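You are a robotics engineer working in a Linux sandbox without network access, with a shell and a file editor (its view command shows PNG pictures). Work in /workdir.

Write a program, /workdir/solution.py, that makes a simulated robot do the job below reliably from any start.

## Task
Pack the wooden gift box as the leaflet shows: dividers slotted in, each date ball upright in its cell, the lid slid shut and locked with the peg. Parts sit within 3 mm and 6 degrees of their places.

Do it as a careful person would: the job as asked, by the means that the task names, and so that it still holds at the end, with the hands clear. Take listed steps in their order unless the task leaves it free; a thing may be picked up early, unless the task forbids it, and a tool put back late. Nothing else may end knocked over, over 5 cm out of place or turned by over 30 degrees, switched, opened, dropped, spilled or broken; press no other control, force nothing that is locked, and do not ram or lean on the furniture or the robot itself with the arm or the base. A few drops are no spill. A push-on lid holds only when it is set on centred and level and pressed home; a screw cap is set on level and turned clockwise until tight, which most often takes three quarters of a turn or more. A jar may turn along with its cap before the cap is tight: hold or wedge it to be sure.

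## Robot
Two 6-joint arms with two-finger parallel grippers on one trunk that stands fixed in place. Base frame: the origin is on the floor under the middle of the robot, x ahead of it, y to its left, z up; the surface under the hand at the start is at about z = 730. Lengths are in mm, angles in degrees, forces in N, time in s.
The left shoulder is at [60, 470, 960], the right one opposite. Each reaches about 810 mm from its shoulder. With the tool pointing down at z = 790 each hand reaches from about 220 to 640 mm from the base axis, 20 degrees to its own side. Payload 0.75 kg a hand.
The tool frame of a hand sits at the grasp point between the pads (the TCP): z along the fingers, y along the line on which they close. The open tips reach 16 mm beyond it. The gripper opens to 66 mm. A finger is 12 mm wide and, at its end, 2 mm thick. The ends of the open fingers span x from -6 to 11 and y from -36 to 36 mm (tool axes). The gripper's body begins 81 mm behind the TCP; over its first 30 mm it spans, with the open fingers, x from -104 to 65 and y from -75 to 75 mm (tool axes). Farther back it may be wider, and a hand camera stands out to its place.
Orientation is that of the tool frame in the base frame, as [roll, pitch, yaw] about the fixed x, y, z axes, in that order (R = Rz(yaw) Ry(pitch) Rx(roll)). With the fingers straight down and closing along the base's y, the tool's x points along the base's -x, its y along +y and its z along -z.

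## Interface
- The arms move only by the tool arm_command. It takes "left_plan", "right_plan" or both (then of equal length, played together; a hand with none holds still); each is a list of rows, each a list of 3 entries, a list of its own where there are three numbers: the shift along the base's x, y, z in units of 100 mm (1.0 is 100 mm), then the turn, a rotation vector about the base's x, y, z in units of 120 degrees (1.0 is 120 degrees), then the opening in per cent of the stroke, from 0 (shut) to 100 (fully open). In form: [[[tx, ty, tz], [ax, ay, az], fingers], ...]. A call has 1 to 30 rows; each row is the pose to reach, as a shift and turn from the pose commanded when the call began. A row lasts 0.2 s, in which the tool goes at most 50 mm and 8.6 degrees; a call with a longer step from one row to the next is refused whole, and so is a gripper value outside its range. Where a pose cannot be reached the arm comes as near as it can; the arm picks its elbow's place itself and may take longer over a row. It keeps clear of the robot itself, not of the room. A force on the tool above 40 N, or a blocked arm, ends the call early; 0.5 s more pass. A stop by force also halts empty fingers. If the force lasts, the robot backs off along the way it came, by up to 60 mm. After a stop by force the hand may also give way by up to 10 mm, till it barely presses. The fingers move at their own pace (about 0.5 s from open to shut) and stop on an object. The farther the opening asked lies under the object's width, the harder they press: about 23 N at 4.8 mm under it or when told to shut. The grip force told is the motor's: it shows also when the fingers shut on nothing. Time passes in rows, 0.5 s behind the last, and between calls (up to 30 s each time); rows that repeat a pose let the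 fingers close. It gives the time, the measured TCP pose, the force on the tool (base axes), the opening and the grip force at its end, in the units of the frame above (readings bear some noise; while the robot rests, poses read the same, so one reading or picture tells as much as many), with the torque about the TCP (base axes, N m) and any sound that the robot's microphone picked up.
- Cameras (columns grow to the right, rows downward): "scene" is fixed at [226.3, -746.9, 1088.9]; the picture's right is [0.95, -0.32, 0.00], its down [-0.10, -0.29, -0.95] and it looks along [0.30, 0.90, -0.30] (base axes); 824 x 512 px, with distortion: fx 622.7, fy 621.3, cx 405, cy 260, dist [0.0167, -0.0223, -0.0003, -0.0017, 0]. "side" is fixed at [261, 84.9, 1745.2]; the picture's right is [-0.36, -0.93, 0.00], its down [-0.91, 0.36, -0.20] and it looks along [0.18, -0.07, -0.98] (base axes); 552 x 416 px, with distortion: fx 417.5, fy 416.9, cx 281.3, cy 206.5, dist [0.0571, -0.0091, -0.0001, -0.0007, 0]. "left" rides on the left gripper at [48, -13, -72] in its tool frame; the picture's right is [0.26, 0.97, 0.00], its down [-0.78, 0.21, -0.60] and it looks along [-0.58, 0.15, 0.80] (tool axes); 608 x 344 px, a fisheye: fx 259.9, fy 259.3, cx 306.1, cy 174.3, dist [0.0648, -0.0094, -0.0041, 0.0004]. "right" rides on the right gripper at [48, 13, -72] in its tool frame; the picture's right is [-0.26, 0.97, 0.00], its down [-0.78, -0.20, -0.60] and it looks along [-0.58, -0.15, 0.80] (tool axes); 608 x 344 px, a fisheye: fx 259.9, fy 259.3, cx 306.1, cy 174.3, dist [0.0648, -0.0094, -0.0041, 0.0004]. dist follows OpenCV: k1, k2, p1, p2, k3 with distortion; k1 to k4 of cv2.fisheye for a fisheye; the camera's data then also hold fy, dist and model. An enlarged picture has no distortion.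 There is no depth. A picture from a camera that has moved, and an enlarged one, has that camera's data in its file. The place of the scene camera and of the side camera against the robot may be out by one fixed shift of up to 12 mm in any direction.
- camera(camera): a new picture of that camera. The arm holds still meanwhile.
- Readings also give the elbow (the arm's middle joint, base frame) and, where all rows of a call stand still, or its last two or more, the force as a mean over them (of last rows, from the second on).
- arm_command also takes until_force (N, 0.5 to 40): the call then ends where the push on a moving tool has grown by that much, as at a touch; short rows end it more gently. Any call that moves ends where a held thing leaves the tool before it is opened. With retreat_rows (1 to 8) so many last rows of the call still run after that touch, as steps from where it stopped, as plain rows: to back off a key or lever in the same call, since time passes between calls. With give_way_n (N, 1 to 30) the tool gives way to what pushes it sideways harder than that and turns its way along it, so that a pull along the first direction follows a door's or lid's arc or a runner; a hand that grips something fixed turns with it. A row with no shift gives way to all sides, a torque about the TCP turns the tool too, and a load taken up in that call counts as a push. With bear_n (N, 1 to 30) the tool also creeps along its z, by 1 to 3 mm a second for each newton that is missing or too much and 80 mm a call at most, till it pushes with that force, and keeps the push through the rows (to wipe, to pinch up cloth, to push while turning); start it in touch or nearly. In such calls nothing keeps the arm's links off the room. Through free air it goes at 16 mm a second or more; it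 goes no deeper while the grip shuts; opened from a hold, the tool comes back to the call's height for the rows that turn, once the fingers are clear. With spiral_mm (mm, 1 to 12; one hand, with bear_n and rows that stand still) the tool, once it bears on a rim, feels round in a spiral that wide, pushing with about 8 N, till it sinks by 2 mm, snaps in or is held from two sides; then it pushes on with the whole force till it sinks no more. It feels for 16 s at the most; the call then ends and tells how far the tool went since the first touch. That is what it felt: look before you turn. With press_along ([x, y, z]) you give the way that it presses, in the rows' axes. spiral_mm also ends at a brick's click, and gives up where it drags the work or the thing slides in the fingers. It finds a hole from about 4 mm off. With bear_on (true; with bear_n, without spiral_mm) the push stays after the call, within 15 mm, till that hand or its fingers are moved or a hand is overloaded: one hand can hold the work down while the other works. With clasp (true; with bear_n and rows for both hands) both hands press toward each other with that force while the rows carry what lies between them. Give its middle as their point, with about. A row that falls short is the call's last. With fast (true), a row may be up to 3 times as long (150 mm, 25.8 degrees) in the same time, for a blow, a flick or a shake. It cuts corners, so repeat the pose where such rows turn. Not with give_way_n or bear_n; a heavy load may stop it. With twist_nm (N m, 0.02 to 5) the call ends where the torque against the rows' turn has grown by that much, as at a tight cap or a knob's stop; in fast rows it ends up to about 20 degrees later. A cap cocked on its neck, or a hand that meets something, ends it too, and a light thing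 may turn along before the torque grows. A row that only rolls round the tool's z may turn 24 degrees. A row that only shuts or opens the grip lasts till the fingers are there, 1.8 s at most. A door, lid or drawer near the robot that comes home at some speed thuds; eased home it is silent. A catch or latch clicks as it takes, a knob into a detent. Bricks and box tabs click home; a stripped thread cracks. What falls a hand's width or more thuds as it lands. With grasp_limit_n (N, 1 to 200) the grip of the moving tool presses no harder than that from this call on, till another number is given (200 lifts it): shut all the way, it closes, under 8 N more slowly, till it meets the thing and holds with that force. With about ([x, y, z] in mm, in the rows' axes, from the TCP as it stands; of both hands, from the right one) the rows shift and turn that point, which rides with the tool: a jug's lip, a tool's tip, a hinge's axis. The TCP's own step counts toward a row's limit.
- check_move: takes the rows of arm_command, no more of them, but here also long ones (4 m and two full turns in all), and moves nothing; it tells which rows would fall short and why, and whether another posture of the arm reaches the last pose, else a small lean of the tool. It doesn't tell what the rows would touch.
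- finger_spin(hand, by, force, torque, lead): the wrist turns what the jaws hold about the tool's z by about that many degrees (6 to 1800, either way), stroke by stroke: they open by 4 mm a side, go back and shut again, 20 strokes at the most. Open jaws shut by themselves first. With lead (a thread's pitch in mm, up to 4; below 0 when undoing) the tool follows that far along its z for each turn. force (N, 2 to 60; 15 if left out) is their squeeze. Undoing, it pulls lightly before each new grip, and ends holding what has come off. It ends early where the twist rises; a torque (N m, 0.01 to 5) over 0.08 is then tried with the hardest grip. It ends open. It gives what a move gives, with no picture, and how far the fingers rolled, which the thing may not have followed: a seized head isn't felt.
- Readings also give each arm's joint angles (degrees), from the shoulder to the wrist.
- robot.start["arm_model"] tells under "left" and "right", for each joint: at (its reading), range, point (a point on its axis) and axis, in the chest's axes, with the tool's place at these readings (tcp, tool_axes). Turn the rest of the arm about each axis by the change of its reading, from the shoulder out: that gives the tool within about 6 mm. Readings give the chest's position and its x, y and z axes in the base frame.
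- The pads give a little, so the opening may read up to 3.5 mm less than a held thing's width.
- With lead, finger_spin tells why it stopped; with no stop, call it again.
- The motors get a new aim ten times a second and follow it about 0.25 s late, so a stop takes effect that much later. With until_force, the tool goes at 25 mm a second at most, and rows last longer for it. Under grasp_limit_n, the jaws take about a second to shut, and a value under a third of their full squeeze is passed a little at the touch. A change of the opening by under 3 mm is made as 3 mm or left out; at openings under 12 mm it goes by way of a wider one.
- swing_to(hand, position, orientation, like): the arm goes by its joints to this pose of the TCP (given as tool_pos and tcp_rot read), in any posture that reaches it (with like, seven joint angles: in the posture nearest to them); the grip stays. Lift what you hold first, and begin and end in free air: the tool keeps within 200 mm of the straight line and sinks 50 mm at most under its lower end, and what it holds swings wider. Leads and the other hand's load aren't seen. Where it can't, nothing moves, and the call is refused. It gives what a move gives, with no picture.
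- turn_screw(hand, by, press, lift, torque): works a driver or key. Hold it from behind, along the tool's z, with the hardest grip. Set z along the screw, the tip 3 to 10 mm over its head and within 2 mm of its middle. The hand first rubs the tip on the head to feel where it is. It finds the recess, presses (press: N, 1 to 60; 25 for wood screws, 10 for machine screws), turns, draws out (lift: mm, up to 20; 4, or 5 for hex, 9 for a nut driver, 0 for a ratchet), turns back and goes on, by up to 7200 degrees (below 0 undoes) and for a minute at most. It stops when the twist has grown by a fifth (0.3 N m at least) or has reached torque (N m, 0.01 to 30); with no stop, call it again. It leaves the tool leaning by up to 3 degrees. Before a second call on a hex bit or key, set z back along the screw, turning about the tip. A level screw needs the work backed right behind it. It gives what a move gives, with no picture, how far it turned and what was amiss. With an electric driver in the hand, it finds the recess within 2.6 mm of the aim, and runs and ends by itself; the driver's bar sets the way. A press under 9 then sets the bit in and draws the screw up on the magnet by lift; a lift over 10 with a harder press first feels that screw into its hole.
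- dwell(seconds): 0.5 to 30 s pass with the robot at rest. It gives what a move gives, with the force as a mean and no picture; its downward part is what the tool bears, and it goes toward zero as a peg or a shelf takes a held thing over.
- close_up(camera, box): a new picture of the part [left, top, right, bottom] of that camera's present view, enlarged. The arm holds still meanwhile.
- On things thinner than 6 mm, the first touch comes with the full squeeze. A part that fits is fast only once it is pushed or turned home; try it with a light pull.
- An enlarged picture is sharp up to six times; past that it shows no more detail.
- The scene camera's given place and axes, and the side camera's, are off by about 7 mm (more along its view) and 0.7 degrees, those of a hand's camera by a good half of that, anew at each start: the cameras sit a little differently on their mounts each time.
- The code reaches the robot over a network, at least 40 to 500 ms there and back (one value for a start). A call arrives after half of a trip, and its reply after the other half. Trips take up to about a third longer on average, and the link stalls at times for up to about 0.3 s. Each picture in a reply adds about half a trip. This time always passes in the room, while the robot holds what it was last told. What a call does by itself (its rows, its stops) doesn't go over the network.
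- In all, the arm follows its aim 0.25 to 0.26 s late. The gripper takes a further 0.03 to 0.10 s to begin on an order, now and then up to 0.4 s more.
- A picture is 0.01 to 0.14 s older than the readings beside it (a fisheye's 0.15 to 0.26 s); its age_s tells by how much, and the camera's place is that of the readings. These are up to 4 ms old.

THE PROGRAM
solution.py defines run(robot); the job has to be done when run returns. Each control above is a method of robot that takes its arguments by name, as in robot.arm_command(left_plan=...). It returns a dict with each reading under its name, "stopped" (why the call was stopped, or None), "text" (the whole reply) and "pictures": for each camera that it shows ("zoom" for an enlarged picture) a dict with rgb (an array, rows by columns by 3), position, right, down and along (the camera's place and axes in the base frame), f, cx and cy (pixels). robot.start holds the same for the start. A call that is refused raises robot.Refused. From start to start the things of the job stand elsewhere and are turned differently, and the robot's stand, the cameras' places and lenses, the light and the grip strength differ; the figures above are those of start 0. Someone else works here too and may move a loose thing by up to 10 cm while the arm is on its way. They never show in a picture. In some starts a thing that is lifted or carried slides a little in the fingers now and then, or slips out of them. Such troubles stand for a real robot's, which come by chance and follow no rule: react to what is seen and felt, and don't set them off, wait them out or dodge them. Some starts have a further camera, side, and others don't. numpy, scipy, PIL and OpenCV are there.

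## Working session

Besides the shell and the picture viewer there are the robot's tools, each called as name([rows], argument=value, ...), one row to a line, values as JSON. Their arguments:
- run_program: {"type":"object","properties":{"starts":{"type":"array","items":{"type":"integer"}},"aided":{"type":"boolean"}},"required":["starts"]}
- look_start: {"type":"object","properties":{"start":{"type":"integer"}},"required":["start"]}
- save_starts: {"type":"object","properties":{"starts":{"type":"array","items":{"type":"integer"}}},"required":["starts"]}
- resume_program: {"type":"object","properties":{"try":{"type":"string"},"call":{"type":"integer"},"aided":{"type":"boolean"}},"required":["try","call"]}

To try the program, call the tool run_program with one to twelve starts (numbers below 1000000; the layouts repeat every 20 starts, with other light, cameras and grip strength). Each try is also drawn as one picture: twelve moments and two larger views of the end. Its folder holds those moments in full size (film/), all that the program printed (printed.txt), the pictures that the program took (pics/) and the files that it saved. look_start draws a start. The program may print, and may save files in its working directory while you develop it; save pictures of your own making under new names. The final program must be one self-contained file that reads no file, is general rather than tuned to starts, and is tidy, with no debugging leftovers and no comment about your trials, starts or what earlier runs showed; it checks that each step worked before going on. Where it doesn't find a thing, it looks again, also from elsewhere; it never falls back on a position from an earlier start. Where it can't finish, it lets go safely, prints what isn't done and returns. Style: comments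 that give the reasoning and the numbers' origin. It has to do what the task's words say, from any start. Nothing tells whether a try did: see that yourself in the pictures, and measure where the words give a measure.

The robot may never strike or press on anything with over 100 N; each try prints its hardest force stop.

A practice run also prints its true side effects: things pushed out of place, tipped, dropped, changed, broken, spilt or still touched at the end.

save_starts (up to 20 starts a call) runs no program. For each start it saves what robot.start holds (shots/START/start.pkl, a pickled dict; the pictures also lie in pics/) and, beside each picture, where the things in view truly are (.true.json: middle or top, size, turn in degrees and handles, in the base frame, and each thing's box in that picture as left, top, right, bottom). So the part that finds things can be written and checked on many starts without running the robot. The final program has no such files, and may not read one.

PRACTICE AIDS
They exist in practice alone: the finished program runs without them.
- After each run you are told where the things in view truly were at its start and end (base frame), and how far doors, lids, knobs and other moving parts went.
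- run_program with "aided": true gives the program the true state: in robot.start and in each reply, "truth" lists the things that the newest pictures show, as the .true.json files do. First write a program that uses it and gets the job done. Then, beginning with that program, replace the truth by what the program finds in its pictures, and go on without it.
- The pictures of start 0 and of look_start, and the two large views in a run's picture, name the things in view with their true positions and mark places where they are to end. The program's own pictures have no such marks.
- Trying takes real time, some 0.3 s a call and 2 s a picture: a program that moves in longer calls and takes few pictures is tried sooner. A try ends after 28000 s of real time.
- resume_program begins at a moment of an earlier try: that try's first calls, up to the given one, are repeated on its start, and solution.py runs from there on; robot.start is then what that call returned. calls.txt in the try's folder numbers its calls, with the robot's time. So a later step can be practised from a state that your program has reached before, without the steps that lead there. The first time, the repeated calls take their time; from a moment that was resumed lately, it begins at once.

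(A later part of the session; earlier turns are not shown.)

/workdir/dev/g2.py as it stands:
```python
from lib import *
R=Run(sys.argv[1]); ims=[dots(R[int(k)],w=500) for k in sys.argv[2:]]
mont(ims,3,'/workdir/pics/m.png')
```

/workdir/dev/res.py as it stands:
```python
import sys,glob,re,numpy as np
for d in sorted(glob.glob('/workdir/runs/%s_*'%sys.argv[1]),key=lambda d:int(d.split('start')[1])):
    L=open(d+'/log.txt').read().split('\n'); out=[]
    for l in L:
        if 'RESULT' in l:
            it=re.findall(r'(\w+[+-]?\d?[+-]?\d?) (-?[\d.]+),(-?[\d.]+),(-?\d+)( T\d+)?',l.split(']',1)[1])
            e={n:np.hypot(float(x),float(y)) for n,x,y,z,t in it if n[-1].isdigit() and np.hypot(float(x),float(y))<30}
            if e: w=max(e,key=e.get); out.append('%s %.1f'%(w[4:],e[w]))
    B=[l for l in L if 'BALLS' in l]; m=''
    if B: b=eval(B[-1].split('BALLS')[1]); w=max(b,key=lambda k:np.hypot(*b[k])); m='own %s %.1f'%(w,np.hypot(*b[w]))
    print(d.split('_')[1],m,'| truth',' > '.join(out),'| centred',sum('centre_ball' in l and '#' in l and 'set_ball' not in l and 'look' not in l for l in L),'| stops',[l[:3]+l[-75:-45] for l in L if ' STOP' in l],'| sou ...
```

```bash
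cd /workdir && sed -n 1,380p src/f_job.py
```

```text
# ---------------------------------------------------------------- the job

# The leaflet's view from above, as (row from near to far, column from right to left).
CELLS = {COCONUT: [(1, 1), (0, 0), (-1, -1)], PISTACHIO: [(-1, 1), (0, -1), (1, 0)],
         COCOA: [(1, -1), (-1, 0), (0, 1)]}
WORK = shift(378, 28, TABLE_Z)
PARK = {"left": aim(420, 350, 920, -90), "right": aim(440, -260, 900, 10)}
# The tool's pose in a divider's frame: over its middle, the fingertips 14 mm down its faces.
DIVIDER_GRIP = shift(-3, 0, 26) @ turn(x=180)


def bearing(arm, pose):
    """The heading from an arm's shoulder to a pose."""
    x, y, _ = pose[:3, 3] - arm.chain.points[1]
    return np.degrees(np.arctan2(y, x))


def facing(arm, place, grip):
    """A round thing may be taken at any yaw: its pose, turned so that the arm reaches it, or None."""
    for aside in (0, 20, 40, -20):
        pose = shift(*place[:3, 3]) @ turn(z=bearing(arm, place) + aside - heading(grip @ DOWN))
        if arm.reaches(pose @ grip):
            return pose
    return None


def askew(home):
    """The wrist's turn that clears a divider's ends of the walls, its side toward the right hand."""
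    return turn(z=-25 if home[0, 3] else 25)


def high_end(pose):
    """The height of the higher end of a divider's lower edge."""
    return put(pose, [(-85, 0, 0), (85, 0, 0)])[:, 2].max()


def cell_pose(row, column):
    """A ball's place in the box. It sinks into the felt a little."""
    return shift(2 * SLOT_X * row, 2 * SLOT_Y * column, FLOOR_Z - 0.7)


def ball_grip(yaw, tilt, roll):
    """The tool's pose in a ball's frame: the pads' last few mm take the cup by its rim."""
    return aim(0, 0, CUP_RIM + 0.5, yaw, tilt, roll) @ shift(-4, 0, -12)


class Packer:
    def __init__(self, robot):
        self.robot = robot
        self.arms = self.left, self.right = Arm(robot, "left"), Arm(robot, "right")
        self.box = None
        self.calibrated = self.slotted = False
        self.blocks = []
        self.build(box_blocks())
        self.balls = {}  # cell: (shape, pose in the box)
        self.shut = False

    # -------- shared means

    def build(self, blocks):
        """Add to the box's model what has become a part of it."""
        self.blocks = self.blocks + blocks
        self.box_shape = Shape("box", self.blocks, fewest=45)

    def around(self):
        """The box and the balls in it: what may stand before or behind another thing."""
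        return [(self.box_shape, self.box)] + [(shape, self.box @ at) for shape, at in self.balls.values()]

    def see_box(self, view, doubt=2.0, others=()):
        """Bring the box's pose up to date, as this camera in this posture sees it."""
        doubts = [doubt, doubt, 1.5, 0.5, 0.5, 0.6 * doubt]
        self.box = view.locate(self.box_shape, upright(self.box, TABLE_Z), doubts,
                               self.around()[1:] + list(others), wider=[3, 3, 1, 1, 1, 3])

    def see_load(self, arm, view, doubt, others=()):
        """The pose of what an arm holds, which may have slid in the fingers."""
        pose = view.locate(arm.load, arm.pose @ arm.held, doubt, others)
        if np.abs(gap(inv(arm.held) @ inv(arm.pose) @ pose, np.eye(4)) / doubt).max() > 2:
            arm.held = inv(arm.pose) @ pose
        return pose

    def search(self, arm, what, spots, find):
        """Look from one spot after another till find gives something."""
        arm.asked = STROKE
        for spot in filter(arm.reaches, spots):
            arm.move(spot)
            found = find()
            if found is not None:
                return found
        raise Trouble(f"no {what} is to be seen")

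    def take(self, arm, shape, place, grip, doubt, opening, widths, squeeze=200, others=()):
        """Come down on a thing seen at place, looking again on the way, and grip it.

        grip is the tool's pose in the thing's frame, widths the openings that a good grip reads.
        """
        arm.asked = max(opening, 52)
        arm.move(shift(z=45) @ place @ grip)
        place = arm.look(put(place @ grip, (0, 0, 12))).locate(shape, place, doubt, others)
        arm.asked = opening
        arm.move(place @ grip, pace=12)
        arm.settle(place @ grip, 0.8, 1)
        now = arm.look(put(arm.pose, (10, 0, 12))).locate(shape, place, 0.4 * np.array(doubt), others)
        if norm(gap(now @ grip, arm.pose)[:3]) > 4:
            raise Trouble(f"the {shape.name} doesn't stand between the fingers")
        arm.grip(0, grasp_limit_n=squeeze)
        if not widths[0] < arm.opening < widths[1]:
            arm.grip(opening)
            raise Trouble(f"the fingers didn't get the {shape.name}")
        arm.load, arm.held, arm.source = shape, inv(arm.pose) @ now, now

    # -------- the box

    def calibrate(self):
        """Find the box, and with it the faults of cameras and joints, from seven sides."""
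        left, right = self.arms
        left.swing(aim(440, 110, 950, 0, -10))
        right.swing(aim(420, -300, 900))
        for arm in self.arms:
            if not arm.calibrate_eye():
                arm.rise(-40)
                arm.calibrate_eye()
        sightings = []

        def sight(arm, fit):
            if fit.share < 0.7:
                raise Trouble("the box isn't seen well")
            sightings.append((arm, arm.angles, inv(arm.pose) @ fit.pose, fit.spread))
            self.box = calibrate_joints(self.arms, sightings, self.box)

        def find(arm):
            fit = find_box(arm.look(), self.box_shape)
            return fit if fit.share > 0.7 and fit.count > 200 else None

        spots = aim(420, 105, 930, -45), aim(440, 110, 950, 0, -10), aim(470, 170, 930, -90), aim(400, 30, 930, -60)
        fit = self.search(left, "box", spots, partial(find, left))
        self.box = upright(fit.pose, TABLE_Z)
        sight(left, fit)
        for pose in (aim(-110, 60, 170, -25), aim(-70, 30, 130, -90, 15), aim(-20, 150, 150, -80)):
            left.move(shift(*self.box[:3, 3]) @ pose)
            sight(left, left.look().fit(self.box_shape, self.box, [6, 6, 3, 1, 1, 2]))
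        left.move(PARK["left"])
        spots = (shift(*self.box[:3, 3]) @ aim(-110, y, 170, 45, 10) for y in (-130, -90, -170))
        sight(right, self.search(right, "box", spots, partial(find, right)))
        for pose in (aim(-130, -50, 130, 10, 25), aim(-30, -140, 130, 90, 20)):
            right.move(shift(*self.box[:3, 3]) @ pose)
            sight(right, right.look().fit(self.box_shape, self.box, [6, 6, 3, 1, 1, 2]))
        right.move(PARK["right"])
        self.build(pale_tops(self.blocks))
        self.calibrated = True

    def free_arm(self):
        return self.right if self.left.load else self.left

    def find_box_again(self):
        arm = self.free_arm()

        def find():
            view = arm.look()
            fit = view.fit(self.box_shape, self.box, [5, 5, 3, 0.5, 0.5, 3], self.around()[1:])
            if fit.share < 0.65:
                fit = find_box(view, self.box_shape, self.shut)
            return fit.pose if fit.share > 0.55 and fit.count > 150 else None

        spots = [aim(x, 28 + arm.sign * y, 910, arm.sign * yaw) for x, y, yaw in
                 ((400, 110, -90), (480, 130, -90), (380, 60, -30))]
        self.box = self.search(arm, "box", spots, find)

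    def drag_box(self, goal):
        """Slide the box over the table, held by the rim of its near wall."""
        arm = self.free_arm()
        grips = [aim(-86.5, 0, 39, -90 * arm.sign, tilt) @ shift(-4, 0, -16) for tilt in range(5, 36, 5)]
        grips = [grip for grip in grips if arm.reaches(self.box @ grip) and arm.reaches(goal @ grip)]
        if not grips:
            raise Trouble("the box is out of reach")
        grip = grips[0]
        arm.asked = 26
        arm.move(self.box @ shift(z=45) @ grip)
        self.see_box(arm.look(), 4)
        arm.move(self.box @ grip, pace=12)
        arm.settle(self.box @ grip, 1.5, 1)
        arm.grip(0, grasp_limit_n=200)
        if not 3 < arm.opening < 11:
            arm.grip(26)
            raise Trouble("the fingers didn't get the box's wall")
        # The arm trails its command by some mm under the drag.
        beyond = shift(*(5 * unit(goal[:3, 3] - self.box[:3, 3]))) @ goal
        arm.move(beyond @ inv(upright(self.box, TABLE_Z)) @ arm.pose, pace=8, free=False)
        self.box = goal
        arm.grip(26)
        arm.rise(60)
        arm.asked = STROKE
        arm.move(goal @ aim(0, 130 * arm.sign, 160, -90 * arm.sign))
        self.see_box(arm.look(), 5)

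    def fetch_box(self):
        for _ in range(3):
            error = gap(self.box, WORK)
            if abs(error[0]) < 16 and abs(error[1]) < 11 and abs(error[5]) < 5:
                return
            self.drag_box(WORK)
        raise Trouble("the box doesn't come to where both arms reach it")

    # -------- dividers

    def grip_divider(self, shape, place):
        arm = self.left
        self.take(arm, shape, place, DIVIDER_GRIP, [3, 3, 2, 0.5, 0.5, 1], 22, (0.8, 5), others=self.around())
        # The shut fingers have brought it into their middle plane.
        slid = gap(DIVIDER_GRIP @ arm.held, np.eye(4))
        arm.held = inv(DIVIDER_GRIP) @ step_pose(slid * (1, 0, 1, 0, 1, 0))

    def take_divider(self, long):
        arm, shape, middle = self.left, divider_shape(long), (390, 300, TRAY_Z + 20)

        def find():
            found = find_dividers(arm.look(middle), middle)
            # A finger may hide an end or the notches, so the kind is told again from right above.
            for fit, _ in sorted(found, key=lambda one: (one[1] != long, -one[0].count)):
                arm.move(upright(fit.pose, TRAY_Z) @ shift(55, 0, 125) @ turn(x=180))
                closer = fit_divider(arm.look(put(fit.pose, (20, 0, 24))), fit.pose)
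                if closer and closer[1] == long:
                    return closer[0].pose
            return None

        spots = aim(370, 330, 910, -90, -10), aim(420, 310, 930, -90, -10), aim(340, 350, 930, -80, -5)
        self.grip_divider(shape, upright(self.search(arm, shape.name, spots, find), TRAY_Z))
        arm.rise(70)

    def see_held_divider(self, home, low=True, slid=1):
        """The held divider's pose in the frame of its place in the box, from both hands' cameras.

        Its own hand's camera looks along it and sees only a stub: that tells the place sideways
        and the heading. The other one sees its side: the place lengthwise, height and pitch.
        """
        arm, helper = self.arms
        view = arm.look(put(arm.pose, (20, -8, 16)))
        own = arm.pose @ arm.held
        if low:
            # From this near too little of the box shows to tell its lean; that stays as last seen.
            self.box = view.locate(self.box_shape, self.box, [1.5, 1.5, 0.2, 0.02, 0.02, 1], [(arm.load, own)])
        else:
            self.see_box(view, 3, [(arm.load, own)])
        fit = view.fit(arm.load, own, [0.5, 0.2, 0.7, 0.2, 0.5, 0.15], self.around())
        own = fit.pose if arm.load.shown_by(fit) else own
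        view = helper.look(put(self.box, (0, 0, 35)), 240)
        view.hands.append((hand_shape(arm.opening), arm.pose))
        box = view.locate(self.box_shape, upright(self.box), [3, 3, 2, 0.5, 0.5, 0.7], [(arm.load, own)])
        link = self.box @ inv(box)
        doubts = [2, 0.03, 2.5 * slid, 0.1, 1.5 * slid, 0.03]
        now = link @ view.locate(arm.load, inv(link) @ own, doubts, [(self.box_shape, box)])
        arm.held = inv(arm.pose) @ now
        return inv(self.box @ home) @ now

    def lower_divider(self, home):
        """Bring the divider between the walls, 4 mm over its slots.

        It is only 1 mm shorter than the box is wide. So it goes down askew, and only the wrist,
        which moves smoothly, turns it straight.
        """
        arm = self.left

        def tool(height):
            return self.box @ home @ shift(z=height) @ inv(arm.held) @ askew(home)

        arm.move(tool(64))
        self.see_held_divider(home, low=False, slid=1.5)
        arm.settle(tool(60), 1.5, 3)
        arm.move(tool(31), pace=10)
        for _ in range(7):
            arm.settle(tool(28), 0.3, 1.6, 2)
            self.see_held_divider(home)
            error = np.abs(gap(inv(self.box @ home @ shift(z=28)) @ arm.pose @ inv(askew(home)) @ arm.held, np.eye(4)))
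            # A degree of pitch lowers an end by 1.5 mm.
            if error[0] < 0.6 and error[1] < 1.5 and error[2] + 1.5 * error[4] < 2.6:
                break
        if error[0] > 2 or error[2] + 1.5 * error[4] > 4:
            raise Trouble("the divider doesn't go down between the walls")
        self.slotted = True
        arm.move(arm.pose @ inv(askew(home)), free=False)

    def line_up_divider(self, home, aside, height):
        """Steer the divider between the walls till it is level and that far aside and up."""
        arm, inside = self.left, height < DIVIDER_HEIGHT
        for _ in range(8):
            now = self.see_held_divider(home)
            error = np.abs(gap(now, shift(0, aside, height)))
            # A degree of heading shifts the ends by 1.5 mm; the slots have 0.5 mm of play a side.
            miss = 0 if inside else error[1] + 1.5 * error[5]
            if miss < 0.65 and error[2] < 2.2 and error[4] < 1 or miss > 10:
                break
            # Lengthwise the walls have it now; to pull against them would only drag the box.
            arm.settle(self.box @ home @ shift(now[0, 3], aside, height) @ inv(arm.held), 0.15, 2, 1)
        if miss > 2:
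            raise Trouble("the divider doesn't line up with its slots")

    def drop_divider(self, home):
        """Let the divider drop from 3 mm over its slots; the fingers stay round it till it is in."""
        arm = self.left
        shape = arm.load
        try:
            # The measure may be off by as much as the slots' play, so after a miss the aim varies.
            for aside in (0, 0, 0.7, -0.7, 1.4, -1.4):
                self.line_up_divider(home, aside, DIVIDER_HEIGHT + 3)
                arm.release(12)
                arm.grip(0)
                # Fingers that shut on nothing tell that it has dropped.
                if arm.opening < 0.8:
                    return
                arm.load, arm.held = shape, arm.held @ shift(z=-6)
                if high_end(self.see_held_divider(home, slid=2)) < DIVIDER_HEIGHT - 3:
                    return
            raise Trouble("the divider doesn't drop into its slots")
        except Trouble:
            # Drawn straight up between the walls it might wedge and lift the box.
            if arm.load:
                arm.move(self.box @ home @ shift(z=28) @ inv(arm.held), free=False)
                arm.move(arm.pose @ askew(home), free=False)
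                self.slotted = False
            raise

    def see_divider(self, shape, home):
        """The pose of a divider that is in or on its slots, in the frame of its place."""
        arm = self.left
        arm.asked = STROKE
        arm.move(self.box @ aim(-60, 70, 130, -45))
        view = arm.look(put(self.box, (0, 0, 20)), 260)
        self.see_box(view, 2, [(shape, self.box @ home)])
        best = Fit(self.box)
        for height in (0, 12, 24):
            if best.share < 0.75:
                prior = self.box @ home @ shift(z=height)
                best = better(best, view.fit(shape, prior, [0.5, 0.5 + height / 12, 5, 1, 2, 0.3 + height / 24], self.around()))
        if not shape.shown_by(best):
            raise Trouble(f"the {shape.name} isn't seen in the box")
        return inv(self.box @ home) @ best.pose

    def add_divider(self, long, side):
        arm, helper = self.arms
        shape = divider_shape(long)
        home = (shift(side * SLOT_X, 0, FLOOR_Z) @ turn(z=90) if long
                else shift(0, side * SLOT_Y, FLOOR_Z) @ turn(z=180))
        helper.asked = STROKE
        helper.move(self.box @ aim(-150, -190, 140, 57, 15))
        if not self.slotted:
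            if not arm.load:
                self.take_divider(long)
            self.lower_divider(home)
            self.drop_divider(home)
        for last in (False, False, False, True):
            if arm.opening < 12:
                arm.release(12)
                arm.rise(45)
            seat = self.see_divider(shape, home)
            if high_end(seat) < 2.5:
                break
            if last:
                raise Trouble("the divider doesn't go home")
            # When one end drops 3 degrees ahead of the other, it wedges between the walls.
            self.grip_divider(shape, self.box @ home @ seat)
            if high_end(seat) < DIVIDER_HEIGHT - 2:
                self.line_up_divider(home, 0, 4)
            else:
                self.drop_divider(home)
        self.slotted = False
        # Like the liners, it looks a little lower than it is.
        blocks = [(*put(home, np.array(block[:3]).T).round(3).clip(max=(99, 99, 29.6)).T, BIRCH)
                  for block in divider_blocks(long)]
        self.build(blocks + pale_tops(blocks))

    # -------- balls

    def cell_grips(self, arm, cell):
        """The grips that reach a ball in a cell, those that leave the fingers most room first."""
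        backs = np.arange(0, 46, 1.5)
        fingers = np.array([(x, side * (18.8 + 0.45 * b), 16 - b) for b in backs for side in (-1, 1)
                            for x in (-0.8 - 0.42 * b, 9.1 + 0.22 * b)])
```

```bash
cd /workdir && sed -n '381,$p' src/f_job.py; cat src/z_run.py
```

```text
        def room(angles):
            grip = ball_grip(*angles)
            points = put(shift(z=3) @ grip, fingers)
            x, y, z = put(cell, points).T
            aside = np.c_[25 - abs(points[:, 0]), 28 - abs(points[:, 1]),
                          INSIDE_X - abs(x), INSIDE_Y + y, INSIDE_Y - y]
            above = z[:, None] - [LINER_Z, LINER_Z, RIM_Z, RIM_Z, SILL_Z]
            clear = np.hypot(aside.clip(0), above.clip(0)) + np.maximum(aside, above).clip(None, 0)
            # The camera has to see the ball's middle over the rim.
            sight = (grip @ arm.eye)[:3, 3] - (0, 0, BALL_MIDDLE)
            at_rim = put(cell, sight * (RIM_Z - FLOOR_Z - BALL_MIDDLE) / sight[2])
            hidden = max(0, *(np.abs(at_rim[:2]) + 5 - (INSIDE_X, INSIDE_Y)))
            return clear.min() - 0.15 * hidden - 0.05 * abs(angles[2]) - 0.005 * abs(angles[0] + 20 * arm.sign)

        options = itertools.product(-arm.sign * np.arange(-40, 100, 10), range(-10, 31, 5), (-5, 0, 5))
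        grips = (ball_grip(*angles) for angles in sorted(options, key=room, reverse=True)[:150])
        return (grip for grip in grips if arm.reaches(self.box @ cell @ grip))

    def take_ball(self, flavour, cell):
        arm, shape = self.right, Ball(flavour)

        def find():
            found = find_round(arm.look(), shape, 18, 16.5, (500, -220), 220, self.around())
            found = [fit.pose for fit in found if np.abs(put(inv(self.box), fit.pose[:3, 3])[:2]).max() > 105]
            found.sort(key=lambda pose: norm(pose[:3, 3] - arm.chain.points[1]))
            plans = ((facing(arm, ball, grip), grip) for grip in self.cell_grips(arm, cell) for ball in found)
            return next((plan for plan in plans if plan[0] is not None), None) if found else None

        spots = [aim(x, y, 895, yaw) for x, y, yaw in
                 ((450, -215, 10), (520, -215, 10), (430, -150, 10), (430, -310, 20), (540, -290, 20), (340, -230, 10))]
        place, grip = self.search(arm, shape.name, spots, find)
        self.take(arm, shape, place, grip, [6, 6, 4, 0.1, 0.1, 0.1], 52, (29, 36), squeeze=4)
        arm.rise(58)
        view = arm.look(put(arm.pose, (10, 0, 10)))
        arm.held = inv(arm.pose) @ view.locate(shape, arm.pose @ arm.held, [2, 2, 1, 0.1, 0.1, 0.1])

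    def set_ball_down(self, arm, cell):
        """From just over the floor: centre the ball, let go, and check before the fingers leave."""
        shape = arm.load

        def look(ball):
            view = arm.look(put(arm.pose, (10, 0, 16)))
            self.see_box(view, 1.5, [(shape, ball)])
            return view

        for last in (False, False, True):
            for _ in range(3):
                now = arm.pose @ arm.held
                fit = look(now).fit(shape, now, [1.5, 1.5, 0.7, 0.1, 0.1, 0.1], self.around(), 0.5)
                # A dark ball before a dark wall may not show; it is then where the hand has it.
                now = fit.pose if shape.shown_by(fit) else now
                error = gap(self.box @ cell @ shift(z=2.5), now)[:3]
                if norm(error[:2]) < 0.9 and abs(error[2]) < 1.5:
                    break
                arm.settle(shift(*error) @ arm.pose, 0.3, 1.5, 1)
            arm.release(39)
            fit = look(now).fit(shape, self.box @ cell, [1.5, 1.5, 0.1, 0.1, 0.1, 0.1], self.around(), 0.5)
            if last or not shape.shown_by(fit) or norm(gap(self.box @ cell, fit.pose)[:2]) < 1.3:
                break
            arm.grip(0, grasp_limit_n=4)
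            if arm.opening < 27:
                arm.grip(39)
                break
            arm.load, arm.held = shape, inv(arm.pose) @ fit.pose
        return inv(self.box) @ fit.pose

    def add_ball(self, flavour, row, column):
        arm = self.right
        cell = cell_pose(row, column)
        if not arm.load:
            self.take_ball(flavour, cell)
        shape = arm.load
        arm.carry(self.box @ cell @ shift(z=62))
        arm.carry(self.box @ cell @ shift(z=40), pace=12)
        view = arm.look(put(arm.pose, (10, 0, 16)))
        self.see_box(view, 3, [(shape, arm.pose @ arm.held)])
        arm.held = inv(arm.pose) @ self.see_load(arm, view, [1.5, 1.5, 0.7, 0.1, 0.1, 0.1], self.around())
        arm.carry(self.box @ cell @ shift(z=12), pace=8)
        arm.settle(self.box @ cell @ shift(z=12) @ inv(arm.held), 0.6, 2)
        arm.carry(self.box @ cell @ shift(z=2.5), pace=5, free=False)
        self.balls[row, column] = shape, self.set_ball_down(arm, cell)
        arm.rise(75)

    def see_balls(self):
        """Measure all balls from above; gives how far each is from the middle of its cell."""
        arm = self.left
        arm.asked = STROKE
        errors = {}
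        for column in (1, 0, -1):
            arm.move(self.box @ aim(0, 59 * column + 25, 125, -90, 10))
            view = arm.look(put(self.box, (0, 59 * column, 20)))
            self.see_box(view, 2)
            for row in (-1, 0, 1):
                shape, _ = self.balls.pop((row, column))
                cell = cell_pose(row, column)
                at = view.fit(shape, self.box @ cell, [2.5, 2.5, 0.1, 0.1, 0.1, 0.1], self.around(), 0.55).pose
                self.balls[row, column] = shape, inv(self.box) @ at
                errors[row, column] = norm(gap(at, self.box @ cell)[:2])
        return errors

    def centre_ball(self, row, column):
        """Take hold of a ball in its cell, with the nearer arm, and set it down anew."""
        arm, other = self.arms if column >= 0 else self.arms[::-1]
        other.move(PARK[other.side])
        cell = cell_pose(row, column)
        shape, at = self.balls[row, column]
        grip = next(self.cell_grips(arm, cell))
        arm.asked = 41
        # Halfway to the ball, and 4 mm high, the open fingers clear both it and the cell's sides.
        over = moved(cell, gap(at, cell) * (0.5, 0.5, 0, 0, 0, 0)) @ shift(z=4)
        arm.move(self.box @ over @ shift(z=70) @ grip)
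        arm.move(self.box @ over @ shift(z=24) @ grip, pace=12)
        self.see_box(arm.look(put(arm.pose, (10, 0, 16))), 3)
        arm.settle(self.box @ over @ shift(z=16) @ grip, 0.6, 2)
        arm.move(self.box @ over @ grip, pace=4, free=False)
        arm.grip(0, grasp_limit_n=4)
        if arm.opening > 27:
            del self.balls[row, column]
            arm.load, arm.held = shape, inv(arm.pose) @ self.box @ at
            self.balls[row, column] = shape, self.set_ball_down(arm, cell)
        arm.release(39)
        arm.rise(75)

    def check_balls(self):
        for last in (False, False, False, True):
            self.right.move(PARK["right"])
            errors = self.see_balls()
            # The measure is good to about 0.7 mm, and 3 mm are allowed.
            wrong = [cell for cell, error in errors.items() if error > (2.5 if last else 1.8)]
            if not wrong:
                return
            if last:
                raise Trouble("a ball doesn't stay in the middle of its cell")
            for cell in wrong:
                self.centre_ball(*cell)

    # -------- lid and peg

    def take_lid(self):
        """Take the lid by its bar, unless it already lies in its grooves."""
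        arm = self.left

        def find():
            # Its pane lies at 753 on the tray, at 779 in the grooves and at 733 on the bare table.
            fit = find_lid(arm.look(), arm.pose[:2, 3] - (0, 70), (753, 779, 766, 740))
            return fit.pose if fit.share > 0.7 and fit.count > 300 else None

        spots = [aim(x, y, z, -90) for x, y, z in ((510, 370, 910), (400, 290, 930), (450, 360, 930), (560, 400, 920))]
        place = self.search(arm, "lid", spots, find)
        nose = put(inv(self.box) @ place, (0, NOSE_Y, SILL_Z))
        if abs(nose[0]) < 10 and nose[1] < 65 and abs(nose[2] - SILL_Z) < 7 and lean(place) < 5:
            return
        grip = aim(0, BAR_Y, PANE_TOP + 2.5) @ shift(-4, 0, -16)
        self.take(arm, LID, place if lean(place) > 3 else upright(place), grip, [3, 3, 2, 0.6, 0.6, 1], 30, (10, 16))
        if nose[1] < 100:
            arm.move(shift(*((100 - nose[1]) * place[:3, 1])) @ arm.pose, pace=8, free=False)
        arm.rise(800 - put(place, (0, 0, SILL_Z))[2])
        arm.held = inv(arm.pose) @ arm.look().locate(LID, arm.pose @ arm.held, [2, 2, 2, 2, 1, 1])

    def enter_lid(self):
        """Lay the lid's nose on the low wall and slide it 50 mm into its grooves."""
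        arm, helper = self.arms
        if not arm.load:
            self.take_lid()
        if not arm.load:
            return
        mine = self.box
        helper.asked = STROKE
        helper.move(self.box @ aim(0, -10, 130, 90, 25))

        def goal(out, height, dip=0.0):
            """The lid that far out of the box, its nose that high and dipped by dip degrees."""
            return shift(0, NOSE_Y + out, SILL_Z + height) @ turn(x=dip) @ shift(0, -NOSE_Y, -SILL_Z)

        def measure(doubt):
            """The lid's pose in the box's frame, from the other hand's camera."""
            nonlocal mine
            guess = inv(mine) @ arm.pose @ arm.held
            view = helper.look(put(self.box, (0, 100, 46)), 260)
            self.see_box(view, 2, [(LID, self.box @ guess)])
            doubt = doubt * np.array([1, 1, 1, 0.5, 0.3, 0.3])
            now = inv(self.box) @ view.locate(LID, self.box @ guess, doubt, self.around())
            mine = arm.pose @ arm.held @ inv(now)
            return now

        def steer(out, height, dip, within):
            want = goal(out, height, dip)
            arm.carry(mine @ want, pace=6, free=height > 2)
            for _ in range(12):
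                now = measure(1.5)
                nose = put(now, (0, NOSE_Y, SILL_Z)) - put(want, (0, NOSE_Y, SILL_Z))
                if abs(nose[0]) < within and abs(nose[1]) < 3 and nose[2] < 2.2 and abs(heading(now)) < within:
                    return
                arm.settle(mine @ want @ inv(arm.held), 0.2, 1.5, 1)
            raise Trouble("the lid doesn't enter its grooves")

        arm.carry(mine @ goal(215, 15), pace=20)
        measure(4)
        try:
            for stage in ((194, 7, 1.5, 0.8), (194, -1, 1.5, 0.8), (170, 0, 1, 3), (135, 0.3, 0, 5)):
                steer(*stage)
        except Trouble:
            # Straight up from here the lid would lift the box, so it is drawn out first.
            out = (inv(mine) @ arm.pose @ arm.held)[1, 3]
            if arm.load:
                arm.move(shift(*((215 - out) * upright(mine)[:3, 1])) @ arm.pose, pace=8, free=False)
            raise
        arm.release(30)
        arm.rise(45)

    def see_lid(self, guess):
        """How far the lid stands out of the box."""
        arm = self.right
        arm.move(self.box @ aim(0, -30, 140, 90, 20))
        view = arm.look(put(self.box, (0, 30, 46)), 320)
        self.see_box(view, 4, [(LID, self.box @ shift(y=guess))])
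        best = Fit(self.box)
        for out in sorted(guess + 14 * np.arange(-12, 13), key=lambda out: abs(out - guess)):
            if -7 < out < 180 and best.share < 0.65:
                prior = self.box @ shift(y=out)
                best = better(best, view.fit(LID, prior, [1, 5, 1, 0.3, 0.3, 0.3], self.around(), 0.65))
        # The two side lines fit at any guess; they are up to 0.45 of all edges.
        if best.share < 0.55:
            raise Trouble("the lid isn't seen in its grooves")
        return (inv(self.box) @ best.pose)[1, 3]

    def shut_lid(self):
        """Push the lid home by its bar while the other hand stands behind the box."""
        arm, helper = self.arms
        arm.asked = helper.asked = STROKE
        # The felt no longer shows under the lid.
        self.blocks = [(*block[:3], ANY if block[3] == FELT else block[3]) for block in self.blocks]
        self.build([])
        # The outer finger's pad lies on the bar; the roll lifts the inner finger over the pane.
        pusher = aim(0, 105, SILL_Z + 1, 0, 0, -8) @ shift(-4, -STROKE / 2, -16)
        out = self.see_lid(135)
        for beyond in (9, 14, 20):
            helper.move(self.box @ aim(0, -125, 110, 90, 10))
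            helper.move(self.box @ aim(0, -112, 40, 90, 10), pace=15)
            behind = self.box @ shift(y=out + 15) @ pusher
            arm.move(shift(z=50) @ behind)
            arm.move(behind, pace=15)
            arm.settle(behind, 3, 1.5)
            arm.move(self.box @ shift(y=-beyond) @ pusher, pace=6, free=False)
            arm.move(self.box @ shift(y=8) @ pusher, free=False)
            arm.rise(60)
            arm.move(PARK["left"])
            helper.move(shift(y=-10) @ helper.pose, shift(y=-10, z=90) @ helper.pose)
            out = self.see_lid(0)
            if out < 1.2:
                break
        else:
            raise Trouble("the lid doesn't shut")
        self.build([(*BAR, WALNUT)] + gold_line(lambda *_: 3.5))
        self.shut = True

    def take_peg(self):
        arm, standing = self.right, peg_shape(12)

        def find():
            found = find_round(arm.look(), standing, 32, 8, (400, -260), 170, self.around())
            return found[0].pose if found else None

        spots = aim(370, -300, 890, 10), aim(420, -250, 880, 10), aim(330, -340, 880, 30)
        place = self.search(arm, "peg", spots, find)
        # The hole is 650 mm from the shoulder; this tilt leaves the elbow bent by 45 degrees there.
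        grip = aim(0, 0, 35, bearing(arm, self.box @ HOLE) - heading(self.box), 28) @ shift(-4, 0, -12)
        place = facing(arm, place, grip)
        if place is None:
            raise Trouble("the peg is out of reach")
        self.take(arm, standing, place, grip, [3, 3, 1.5, 0.5, 0.5, 0.1], 34, (10, 16))
        arm.load = peg_shape(0)
        arm.rise(70)
        view = arm.look(put(arm.pose @ arm.held, (0, 0, 20)), 160)
        arm.held = inv(arm.pose) @ view.locate(arm.load, arm.pose @ arm.held, [1.5, 1.5, 1.5, 2, 2, 0.1])

    def lock(self):
        arm = self.right
        if not arm.load:
            self.take_peg()
        shape, hole = arm.load, HOLE
        lid = upright(self.box)

        def look(peg):
            nonlocal lid
            view = arm.look(put(lid @ hole, (10, -15, 0)))
            lid = view.locate(LID, upright(lid), [2, 2, 2, 0.2, 0.2, 0.5], self.around()[1:] + [(shape, peg)])
            return view

        def measure():
            """The peg's tip in the hole's frame."""
            view = look(arm.pose @ arm.held)
            return put(inv(lid @ hole), self.see_load(arm, view, [0.7, 0.7, 0.5, 1, 1, 0.1], [(self.box_shape, lid)])[:3, 3])

        arm.carry(lid @ hole @ shift(z=40))
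        arm.settle(lid @ hole @ shift(z=30) @ inv(arm.held), 2, 3)
        arm.carry(lid @ hole @ shift(z=18), pace=8)
        view = look(arm.pose @ arm.held)
        bore = Round("peg's hole", [[(-0.9, 3), (-0.8, 3)]], COCOA, WALNUT)
        hole = inv(lid) @ view.locate(bore, lid @ hole, [1.5, 1.5, 0.1, 0.1, 0.1, 0.1], [(shape, arm.pose @ arm.held)])
        for _ in range(6):
            arm.carry(lid @ hole @ shift(z=7), pace=6)
            for _ in range(6):
                tip = measure()
                if norm(tip[:2]) < 0.6 and 2.5 < tip[2] < 9:
                    break
                arm.settle(shift(*(lid[:3, :3] @ ((0, 0, 6) - tip))) @ arm.pose, 0.2, 3, 1)
            arm.move(shift(z=-8 - tip[2]) @ arm.pose, pace=3, free=False)
            if measure()[2] < -4:
                break
        else:
            raise Trouble("the peg doesn't enter the lid's hole")
        arm.move(shift(*(-2 * lid[:3, 1])) @ arm.pose, free=False)
        arm.release(24)
        arm.rise(30)
        seat = lid @ hole @ shift(z=-PEG_NECK)
        view = look(seat)
        peg = view.locate(peg_shape(PEG_NECK), seat, [0.3, 0.3, 6, 0.5, 0.5, 0.1], [(self.box_shape, lid)])
        arm.rise(40)
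        if peg[2, 3] > seat[2, 3] + 3:
            raise Trouble("the peg isn't home")

    # -------- trouble

    def get_clear(self):
        """Take both hands up and aside; one that no longer holds anything opens first."""
        for arm in self.arms:
            if not arm.load and arm.asked < arm.opening + 4:
                arm.grip(min(arm.opening + 8, STROKE))
            if arm.pose[2, 3] < 860:
                arm.rise(865 - arm.pose[2, 3])
        for arm in self.arms:
            arm.swing(PARK[arm.side])

    def let_go(self):
        """Give up safely: what a hand still holds goes back to where it was taken."""
        self.get_clear()
        for arm in self.arms:
            if arm.load:
                arm.carry(shift(z=60) @ arm.source)
                arm.carry(shift(z=1) @ arm.source, pace=8, free=False)
                arm.release(arm.opening + 12)
        self.get_clear()

    def recover(self):
        """After trouble: get clear, find the box again, and fetch it if it has moved."""
        self.get_clear()
        if self.calibrated:
            self.find_box_again()
            if not self.shut:
                self.fetch_box()
            self.get_clear()

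    def persist(self, what, step):
        """Do a step, trying again after trouble."""
        for attempt in range(5):
            try:
                if attempt:
                    self.recover()
                step()
                return True
            except (Trouble, self.robot.Refused) as trouble:
                print(f"Trouble with {what}: {trouble}.")
        return False

    def steps(self):
        """The leaflet's steps in its order, after fetching the box."""
        steps = [("finding the box", self.calibrate), ("fetching the box", self.fetch_box)]
        for long, side in ((True, 1), (True, -1), (False, -1), (False, 1)):
            steps.append((f"a {divider_shape(long).name}", partial(self.add_divider, long, side)))
        steps.append(("making room", partial(self.left.move, PARK["left"])))
        for flavour, cells in CELLS.items():
            steps += [(f"a {NAMES[flavour]}", partial(self.add_ball, flavour, *cell)) for cell in cells]
        return steps + [("checking the balls", self.check_balls), ("entering the lid", self.enter_lid),
                        ("shutting the lid", self.shut_lid), ("the peg", self.lock)]


def run(robot):
    packer = Packer(robot)
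    steps = packer.steps()
    while steps and packer.persist(*steps[0]):
        steps.pop(0)
    if steps:
        print("Not done:", ", ".join(what for what, _ in steps))
        try:
            packer.let_go()
        except (Trouble, robot.Refused) as trouble:
            print(f"Trouble with letting go: {trouble}.")
```

```bash
cd /workdir && cat dev/rec.py; cat dev/mk.sh dev/rs.sh; cat dev/lib.py; cat dev/snap.py; cat dev/ed.py; ls; ls dev; cat res.py; cat g2.py
```

```text
# ======== development harness
import pickle,base64,traceback,hashlib,sys,zlib,time as _time
np.set_printoptions(precision=1,suppress=True,linewidth=200)
REC=[]; MOVES=[]; CALLS=[0]; LOG=open('log.txt','w'); CLOCK=[0]; SHAPES={}
def log(*a): print(CALLS[0],*a,file=LOG); LOG.flush()
class Counted:
    def __init__(s,r): s.r=r; s.start=r.start; s.Refused=r.Refused
    def __getattr__(s,n):
        f=getattr(s.r,n)
        def g(**k):
            CALLS[0]+=1; r=f(**k); CLOCK[0]=r.get('clock',CLOCK[0])
            if r.get('stopped'): log('STOP',n,r['stopped'])
            t=r.get('text','')
            for l in t.split('\n'):
                if 'sound' in l.lower() or 'heard' in l.lower(): log('SOUND',l[:200])
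            if 'truth' in r and r['truth']: TRUTH[:]=r['truth']
            return r
        return g
TRUTH=[]
def caller():
    f=sys._getframe(2); out=[]
    while f and len(out)<2:
        if f.f_code.co_name not in('locate','see_box','see_load','<listcomp>','<genexpr>','run','persist','exp'): out.append(f.f_code.co_name)
        f=f.f_back
    return '<'.join(out)
def pack(sh): return SHAPES.setdefault(id(sh),(sh,(type(sh).__name__,sh.__dict__)))[1]
_fit=View.fit
def fit_(self,shape,prior,doubt,others=(),enough=0.75):
    f=_fit(self,shape,prior,doubt,others,enough); c=caller(); name=getattr(shape,'name','fingers')
    if not hasattr(self,'md5'): self.md5=hashlib.md5(np.ascontiguousarray(self.rgb)).hexdigest()
    REC.append(dict(call=CALLS[0],md5=self.md5,pose=self.pose,shape=pack(shape),prior=prior,doubt=doubt,fit=f.pose,share=f.share,count=f.count,others=[(pack(s),p) for s,p in others],hands=[(pack(s),p) for s,p in self.hands],by=c))
    log(f'#{len(REC)-1}',c,name.replace(' ','_'),'%.2f'%f.share,f.count,gap(inv(prior)@f.pose,np.eye(4)),'@',f.pose[:3,3]); return f
View.fit=fit_
_grip=Arm.grip
def grip_(self,opening,**k): _grip(self,opening,**k); log('grip',self.side,round(opening,1),'->',self.opening,self.reply[self.side+'_grasp_force'])
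Arm.grip=grip_
_follow=Arm.follow
def follow_(self,path,free=True):
    want=self.chain.forward(path[-1]+self.offset)[0]; was=self.pose
    b0,p0,a0=self.bias.copy(),self.play.copy(),self.angles
    _follow(self,path,free); MOVES.append((self.side,a0,np.array(path[-3:]),b0,p0,self.angles,free,bool(self.load))); log('  move',self.side[0],caller(),want[:3,3],'by %.1f'%norm(gap(want,was)[:3]),'miss',gap(self.pose,want)[:3],'F',np.array(self.reply[self.side+'_contact_force']))
Arm.follow=follow_
def small(v):
    return dict(rgb=np.zeros((v.height,v.width,3),np.uint8),f=v.focal[0],fy=v.focal[1],cx=v.centre[0]+.5*v.fisheye,cy=v.centre[1]+.5*v.fisheye,dist=v.dist,model='fisheye' if v.fisheye else '',position=v.pose[:3,3],right=v.pose[:3,0],down=v.pose[:3,1],along=v.pose[:3,2])
def save(job,index,key=None):
    st={k:v for k,v in job.__dict__.items() if k not in('left','right','arms','robot','box_shape','balls')}
    st['balls']={k:(s.own,p) for k,(s,p) in job.balls.items()}
    for A in job.arms:
        d={k:v for k,v in A.__dict__.items() if k not in('robot','chain','whole','reply')}; d['load']=A.load and pack(A.load); d['chain']=A.chain.__dict__; d['whole']=small(A.whole); d['reply']={k:v for k,v in A.reply.items() if k not in('pictures','text','truth')}; st[A.side]=d
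    st['calls']=CALLS[0]; st['index']=index
    st['again']=key is not None
    STATES[key or index]=(CALLS[0],base64.b64encode(zlib.compress(pickle.dumps(st))).decode())
STATES={}
def unpack(p):
    cls=globals()[p[0]]; s=cls.__new__(cls); s.__dict__.update(p[1]); return s
NOW=[]
def restore(robot,txt):
    st=pickle.loads(zlib.decompress(base64.b64decode(txt))); job=Packer.__new__(Packer); CALLS[0]=st.pop('calls'); index=st.pop('index')
    for side in ('left','right'):
        d=st.pop(side); A=Arm.__new__(Arm); A.__dict__.update(d); A.robot=robot; A.load=d['load'] and unpack(d['load']); A.chain=Chain.__new__(Chain); A.chain.__dict__.update(d['chain']); A.whole=View(d['whole']); setattr(job,side,A)
    job.__dict__.update(st); job.robot=robot; job.arms=(job.left,job.right); job.build([]); job.balls={k:(Ball(o),p) for k,(o,p) in job.balls.items()}
    return job,index
_print=print
def print(*a,**k):
    if 'file' not in k: log('PRINT',*a)
    if NOW and str(a[0]).startswith('Trouble with'): report(NOW[0].robot,None); save(*NOW,key=-CALLS[0])
    _print(*a,**k)
def run(robot):
    robot=Counted(robot); job,index=restore(robot,STATE) if 'STATE' in globals() else (Packer(robot),0)
    try:
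        if 'exp' in globals(): return exp(robot,job)
        steps=job.steps()
        if 'PATCH' in globals():
            r=robot.dwell(seconds=.5)
            for a in job.arms: a.read(r); a.command=a.chain.forward(a.angles+a.bias)[0]; a.asked=a.opening
            job.__dict__.update(PATCH,again=1)
        if job.__dict__.pop('again',0): job.recover()
        for k in range(index,min(len(steps),globals().get('UNTIL',99))):
            save(job,k); NOW[:]=job,k
            log('STEP',k,steps[k][0],'t=%d'%CLOCK[0])
            if not job.persist(*steps[k]):
                print('Not done from',k,steps[k][0]); job.let_go(); break
            if 16<=k<17: report(robot,False)
            if k==0: log('CAL',job.left.offset,job.right.offset)
            if steps[k][0].endswith('ball') or 'balls' in steps[k][0]: log('BALLS',{c:(p[:2,3]-(53*c[0],59*c[1])).round(1).tolist() for c,(s,p) in job.balls.items()})
        else:
            if not any(a.load for a in job.arms): save(job,k+1)
    except Exception: traceback.print_exc(limit=-3,file=sys.stdout)
    finally:
        try: report(robot)
        except Exception: traceback.print_exc(limit=-1,file=sys.stdout)
        pickle.dump(dict(fits=REC,moves=MOVES,states=STATES),open('out.pkl','wb'))
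def report(robot,end=True):
    if not robot.start.get('truth'): return
    T={}
    for cam in ('scene','left','right')[:3 if end else 1]:
        for t in robot.camera(camera=cam).get('truth') or []: T[t['name'],tuple(t['centre'])]=t
    T=list(T.values()); log('TRUTHS',[(t['name'],t['centre'],t['yaw'],t['tilt']) for t in T])
    if end is None: return
    b=[t for t in T if 'box' in t['name']][0]; yaw=(b['yaw']+45)%90-45; B=shift(*b['centre'][:2],730)@turn(z=yaw)@shift(y=-2.5); out=[]
    for t in T:
        p=put(inv(B),t['centre']); n=t['name']
        if 'ball' in n: r,c=round(p[0]/53),round(p[1]/59); e=p-(53*r,59*c,22); n=n[:4]+'%+d%+d'%(r,c)
        elif 'long' in n: e=p-(np.sign(p[0])*26.5,0,18); n='long'
        elif 'short' in n: e=p-(0,np.sign(p[1])*29.5,18); n='short'
        elif 'lid' in n: e=p-(0,5.5,53); n='lid'
        elif 'peg' in n: e=p-(-53.3,98,54); n='peg'
        else: continue
        out.append('%s %.1f,%.1f,%.0f%s'%(n,*e,' T%d'%t['tilt'] if t['tilt'] else ''))
    log('RESULT box',b['centre'][:2],yaw,' | '.join(sorted(out)))
#!/bin/bash
# mk.sh [extra.py] -> solution.py = library + harness (+ extra)
cat /workdir/src/[a-y]_*.py /workdir/dev/rec.py "$@" > /workdir/solution.py
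#!/bin/bash
# rs.sh run step [extra.py] -> solution.py resuming before that step
(cat /workdir/src/[a-y]_*.py /workdir/dev/rec.py; python3 -c "
import pickle,sys
c,t=pickle.load(open('/workdir/runs/$1/out.pkl','rb'))['states'][$2]; print('STATE=%r'%t); print('resume at call',c,file=sys.stderr)"; shift 2; [ -n "$1" ] && cat "$@") > /workdir/solution.py
import glob,pickle,sys,time,json,os,hashlib
sys.path.insert(0,'/workdir/dev')
for f in sorted(glob.glob('/workdir/src/[a-y]_*.py')): exec(compile(open(f).read(),f,'exec'))
from mont import mont
np.set_printoptions(precision=2,suppress=True,linewidth=200)
def pic(path):
    d=json.load(open(path.replace('.png','.json'))); d['rgb']=cv2.imread(path)[:,:,::-1].copy(); return View(d)
def unpack(p):
    cls=globals()[p[0]]; s=cls.__new__(cls); s.__dict__.update(p[1]); return s
class Run:
    def __init__(s,name):
        s.dir=sorted(glob.glob(f"/workdir/runs/{name}*"))[0]; s.fits=pickle.load(open(s.dir+'/out.pkl','rb'))['fits']
        idx=s.dir+'/index.json'
        if not os.path.exists(idx): json.dump({hashlib.md5(np.ascontiguousarray(cv2.imread(f)[:,:,::-1])).hexdigest():f for f in glob.glob(s.dir+'/pics/*.png')},open(idx,'w'))
        s.index=json.load(open(idx))
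    def __getitem__(s,k):
        d=s.fits[k]; v=pic(s.index[d['md5']]); v.pose=d['pose']; v.hands=[(unpack(a),p) for a,p in d['hands']]
        v.shape=unpack(d['shape']); v.others=[(unpack(a),p) for a,p in d['others']]; v.prior=d['prior']; v.fitted=d['fit']; v.doubt=d['doubt']; v.by=d['by']; v.share=d['share']; v.call=d['call']
        return v
def show(v,items=None,w=400,gain=1.2,crop=None):
    im=np.clip(v.rgb*gain,0,255).astype(np.uint8); x0=y0=0
    if crop: x0,y0,x1,y1=[int(c*n) for c,n in zip(crop,(v.width,v.height)*2)]; im=im[y0:y1,x0:x1]
    scale=w/im.shape[1]; im=np.ascontiguousarray(cv2.resize(im,None,fx=scale,fy=scale,interpolation=cv2.INTER_CUBIC if scale>1 else cv2.INTER_AREA))
    b=inv(v.pose); oth=[(s,b@p) for s,p in getattr(v,'others',[])+v.hands]
    for shape,T in ([(v.shape,v.fitted)] if items is None else items):
        P,px,n,st=shape.edges(v,b@T,oth)
        if not len(P): continue
        off,found=edge_offsets(v,px,n,st,2)
        for u,ok in zip((px-[x0,y0]+.5)*scale-.5,found&(abs(off)<1)):
            if 0<=u[0]<im.shape[1]-1 and 0<=u[1]<im.shape[0]-1: im[int(round(u[1])),int(round(u[0]))]=(0,255,255) if ok else (255,0,255)
    return im
def fitw(im,w): return cv2.resize(im,(w,int(im.shape[0]*w/im.shape[1])),interpolation=cv2.INTER_AREA)
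def snaps(name):
    R=Run(name); out=[]
    for d in pickle.load(open(R.dir+'/snaps.pkl','rb')):
        v=pic(R.index[d['md5']]); v.pose=d['pose']; v.tool=d['tool']; v.hands=[(hand_shape(d['opening']),d['tool'])]; v.truth=d['truth']; v.tag=d['tag']; out.append(v)
    return out
def rehand(v):
    h,T=v.hands[0]
    if len(h.low)==16: v.hands=[(hand_shape(2*(1-h.high[0,1])),T)]
    return v
def dots(v,items=None,w=600,gain=1.3):
    im=np.ascontiguousarray(cv2.resize(np.clip(v.rgb*gain,0,255).astype(np.uint8),(w,w*v.height//v.width))); b=inv(v.pose)
    for shape,T in ([(v.shape,v.fitted)] if items is None else items):
        P,px,n,st=shape.edges(v,b@T,[(s,b@p) for s,p in getattr(v,'others',[])+v.hands])
        if not len(P): continue
        off,found=edge_offsets(v,px,n,st,2)
        for u,ok in zip((px+.5)*w/v.width-.5,found&(abs(off)<1)): cv2.circle(im,tuple(int(round(c)) for c in u),1,(0,255,255) if ok else (255,0,255),-1)
    return im
SNAPS=[]
def snap(arm,tag,at=None,size=344):
    v=arm.look(at,size); T=list(TRUTH)
    SNAPS.append(dict(tag=tag,md5=hashlib.md5(np.ascontiguousarray(v.rgb)).hexdigest(),pose=v.pose,tool=arm.pose,opening=arm.opening,truth=T)); pickle.dump(SNAPS,open('snaps.pkl','wb')); return v
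def tell(robot,word,cam='scene'):
    T=robot.camera(camera=cam).get('truth') or []
    _print(CALLS[0],[(t['name'][:5],[int(c) for c in t['centre']],int(t['yaw']),t['tilt']) for t in T if word in t['name']])
def sub(path, old, new):
    path='/workdir/'+path; s=open(path).read(); assert s.count(old)==1,(path,old,s.count(old)); open(path,'w').write(s.replace(old,new))
def between(path, a, b, new):
    path='/workdir/'+path; s=open(path).read(); i=s.index(a); j=s.index(b,i) if b else len(s); open(path,'w').write(s[:i]+new+s[j:])
__pycache__
dev
old
pics
runs
shots
solution.py
src
start0
a1.py
a10.py
a11.py
a12.py
a13.py
a14.py
a15.py
a16.py
a17.py
a18.py
a19.py
a2.py
a20.py
a21.py
a22.py
a23.py
a24.py
a3.py
a4.py
a5.py
a6.py
a7.py
a8.py
a9.py
b1.py
b2.py
b3.py
b4.py
b5.py
b6.py
b7.py
b8.py
boxfit.py
boxposes.pkl
c1.py
c2.py
c3.py
c4.py
c5.py
c6.py
cells.py
dims.py
e1.py
e10.py
e11.py
e2.py
e3.py
e4.py
e5.py
e6.py
e7.py
ed.py
explib.py
f1.py
f2.py
f3.py
fing.py
fing2.py
fing3.py
g1.py
g2.py
g3.py
g4.py
g5.py
g6.py
kin.py
lib.py
lidm.py
lidm2.py
lidposes.pkl
marg.py
mk.sh
mont.py
rec.py
res.py
rs.sh
snap.py
v.py
vis0.py
x.pycat: res.py: No such file or directory
cat: g2.py: No such file or directory
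```

```bash
cd /workdir && cat dev/res.py; cat dev/g2.py; cat dev/g4.py; ls runs | tail -30; mkdir -p old/src_v5 && cp src/*.py old/src_v5/; dev/rs.sh 034_start45 4 <(echo "UNTIL=6")
```

```text
import sys,glob,re,numpy as np
for d in sorted(glob.glob('/workdir/runs/%s_*'%sys.argv[1]),key=lambda d:int(d.split('start')[1])):
    L=open(d+'/log.txt').read().split('\n'); out=[]
    for l in L:
        if 'RESULT' in l:
            it=re.findall(r'(\w+[+-]?\d?[+-]?\d?) (-?[\d.]+),(-?[\d.]+),(-?\d+)( T\d+)?',l.split(']',1)[1])
            e={n:np.hypot(float(x),float(y)) for n,x,y,z,t in it if n[-1].isdigit() and np.hypot(float(x),float(y))<30}
            if e: w=max(e,key=e.get); out.append('%s %.1f'%(w[4:],e[w]))
    B=[l for l in L if 'BALLS' in l]; m=''
    if B: b=eval(B[-1].split('BALLS')[1]); w=max(b,key=lambda k:np.hypot(*b[k])); m='own %s %.1f'%(w,np.hypot(*b[w]))
    print(d.split('_')[1],m,'| truth',' > '.join(out),'| centred',sum('centre_ball' in l and '#' in l and 'set_ball' not in l and 'look' not in l for l in L),'| stops',[l[:3]+l[-75:-45] for l in L if ' STOP' in l],'| sounds',sum('SOUND' in l for l in L))
from lib import *
R=Run(sys.argv[1]); ims=[dots(R[int(k)],w=500) for k in sys.argv[2:]]
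mont(ims,3,'/workdir/pics/m.png')
from lib import *
for d in sorted(glob.glob(f'/workdir/runs/{sys.argv[1]}*')):
    F=pickle.load(open(d+'/out.pkl','rb'))['fits']; out=[]
    nm=lambda f:f['shape'][1].get('name','')
    for k,f in enumerate(F):
        if f['by'].startswith('see_divider') and nm(f)=='box' and F[k-1]['by'].startswith('see_held'):
            # last held measure
            j=k-1; dv=F[j]
            while nm(F[j])!='box': j-=1
            bx=F[j]; 
            while nm(F[j])=='box': j-=1
            own=F[j]
            while nm(F[j])!='box': j-=1
            ob=F[j]
            P=inv(bx['fit'])@dv['fit']; long='long' in nm(dv)
            home=shift(np.sign(P[0,3])*SLOT_X,0,6)@turn(z=90) if long else shift(0,np.sign(P[1,3])*SLOT_Y,6)@turn(z=180)
            e=gap(inv(home)@P,np.eye(4))
            j=k; res=[]
            while j<len(F) and F[j]['by'].startswith('see_divider'):
                if nm(F[j])=='box': B=F[j]['fit']
                else: res.append(F[j])
                j+=1
            r=max(res,key=lambda f:f['share']*f['count']); s=gap(inv(B@home)@r['fit'],np.eye(4))
            n=0; j=k-1
            while F[j]['by'].endswith('drop_divider'): n+=nm(F[j])!='box'; j-=1
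            print(d[-2:],k,'L' if long else 'S','%+d'%np.sign(P[0,3] if long else P[1,3]),'n%d'%(n//2),e.round(1),'boxtilt',rotvec(ob['fit'])[:2].round(1),'' if s[2]<2 else '-> %s'%s.round(1))
028_start32
029_start24
029_start25
030_start33
030_start34
030_start35
030_start36
030_start37
030_start38
030_start39
030_start40
030_start41
030_start42
030_start43
030_start44
031_start36
032_start40
033_start44
034_start33
034_start36
034_start43
034_start44
034_start45
034_start46
034_start47
034_start48
034_start49
034_start50
034_start51
034_start52resume at call 120
```

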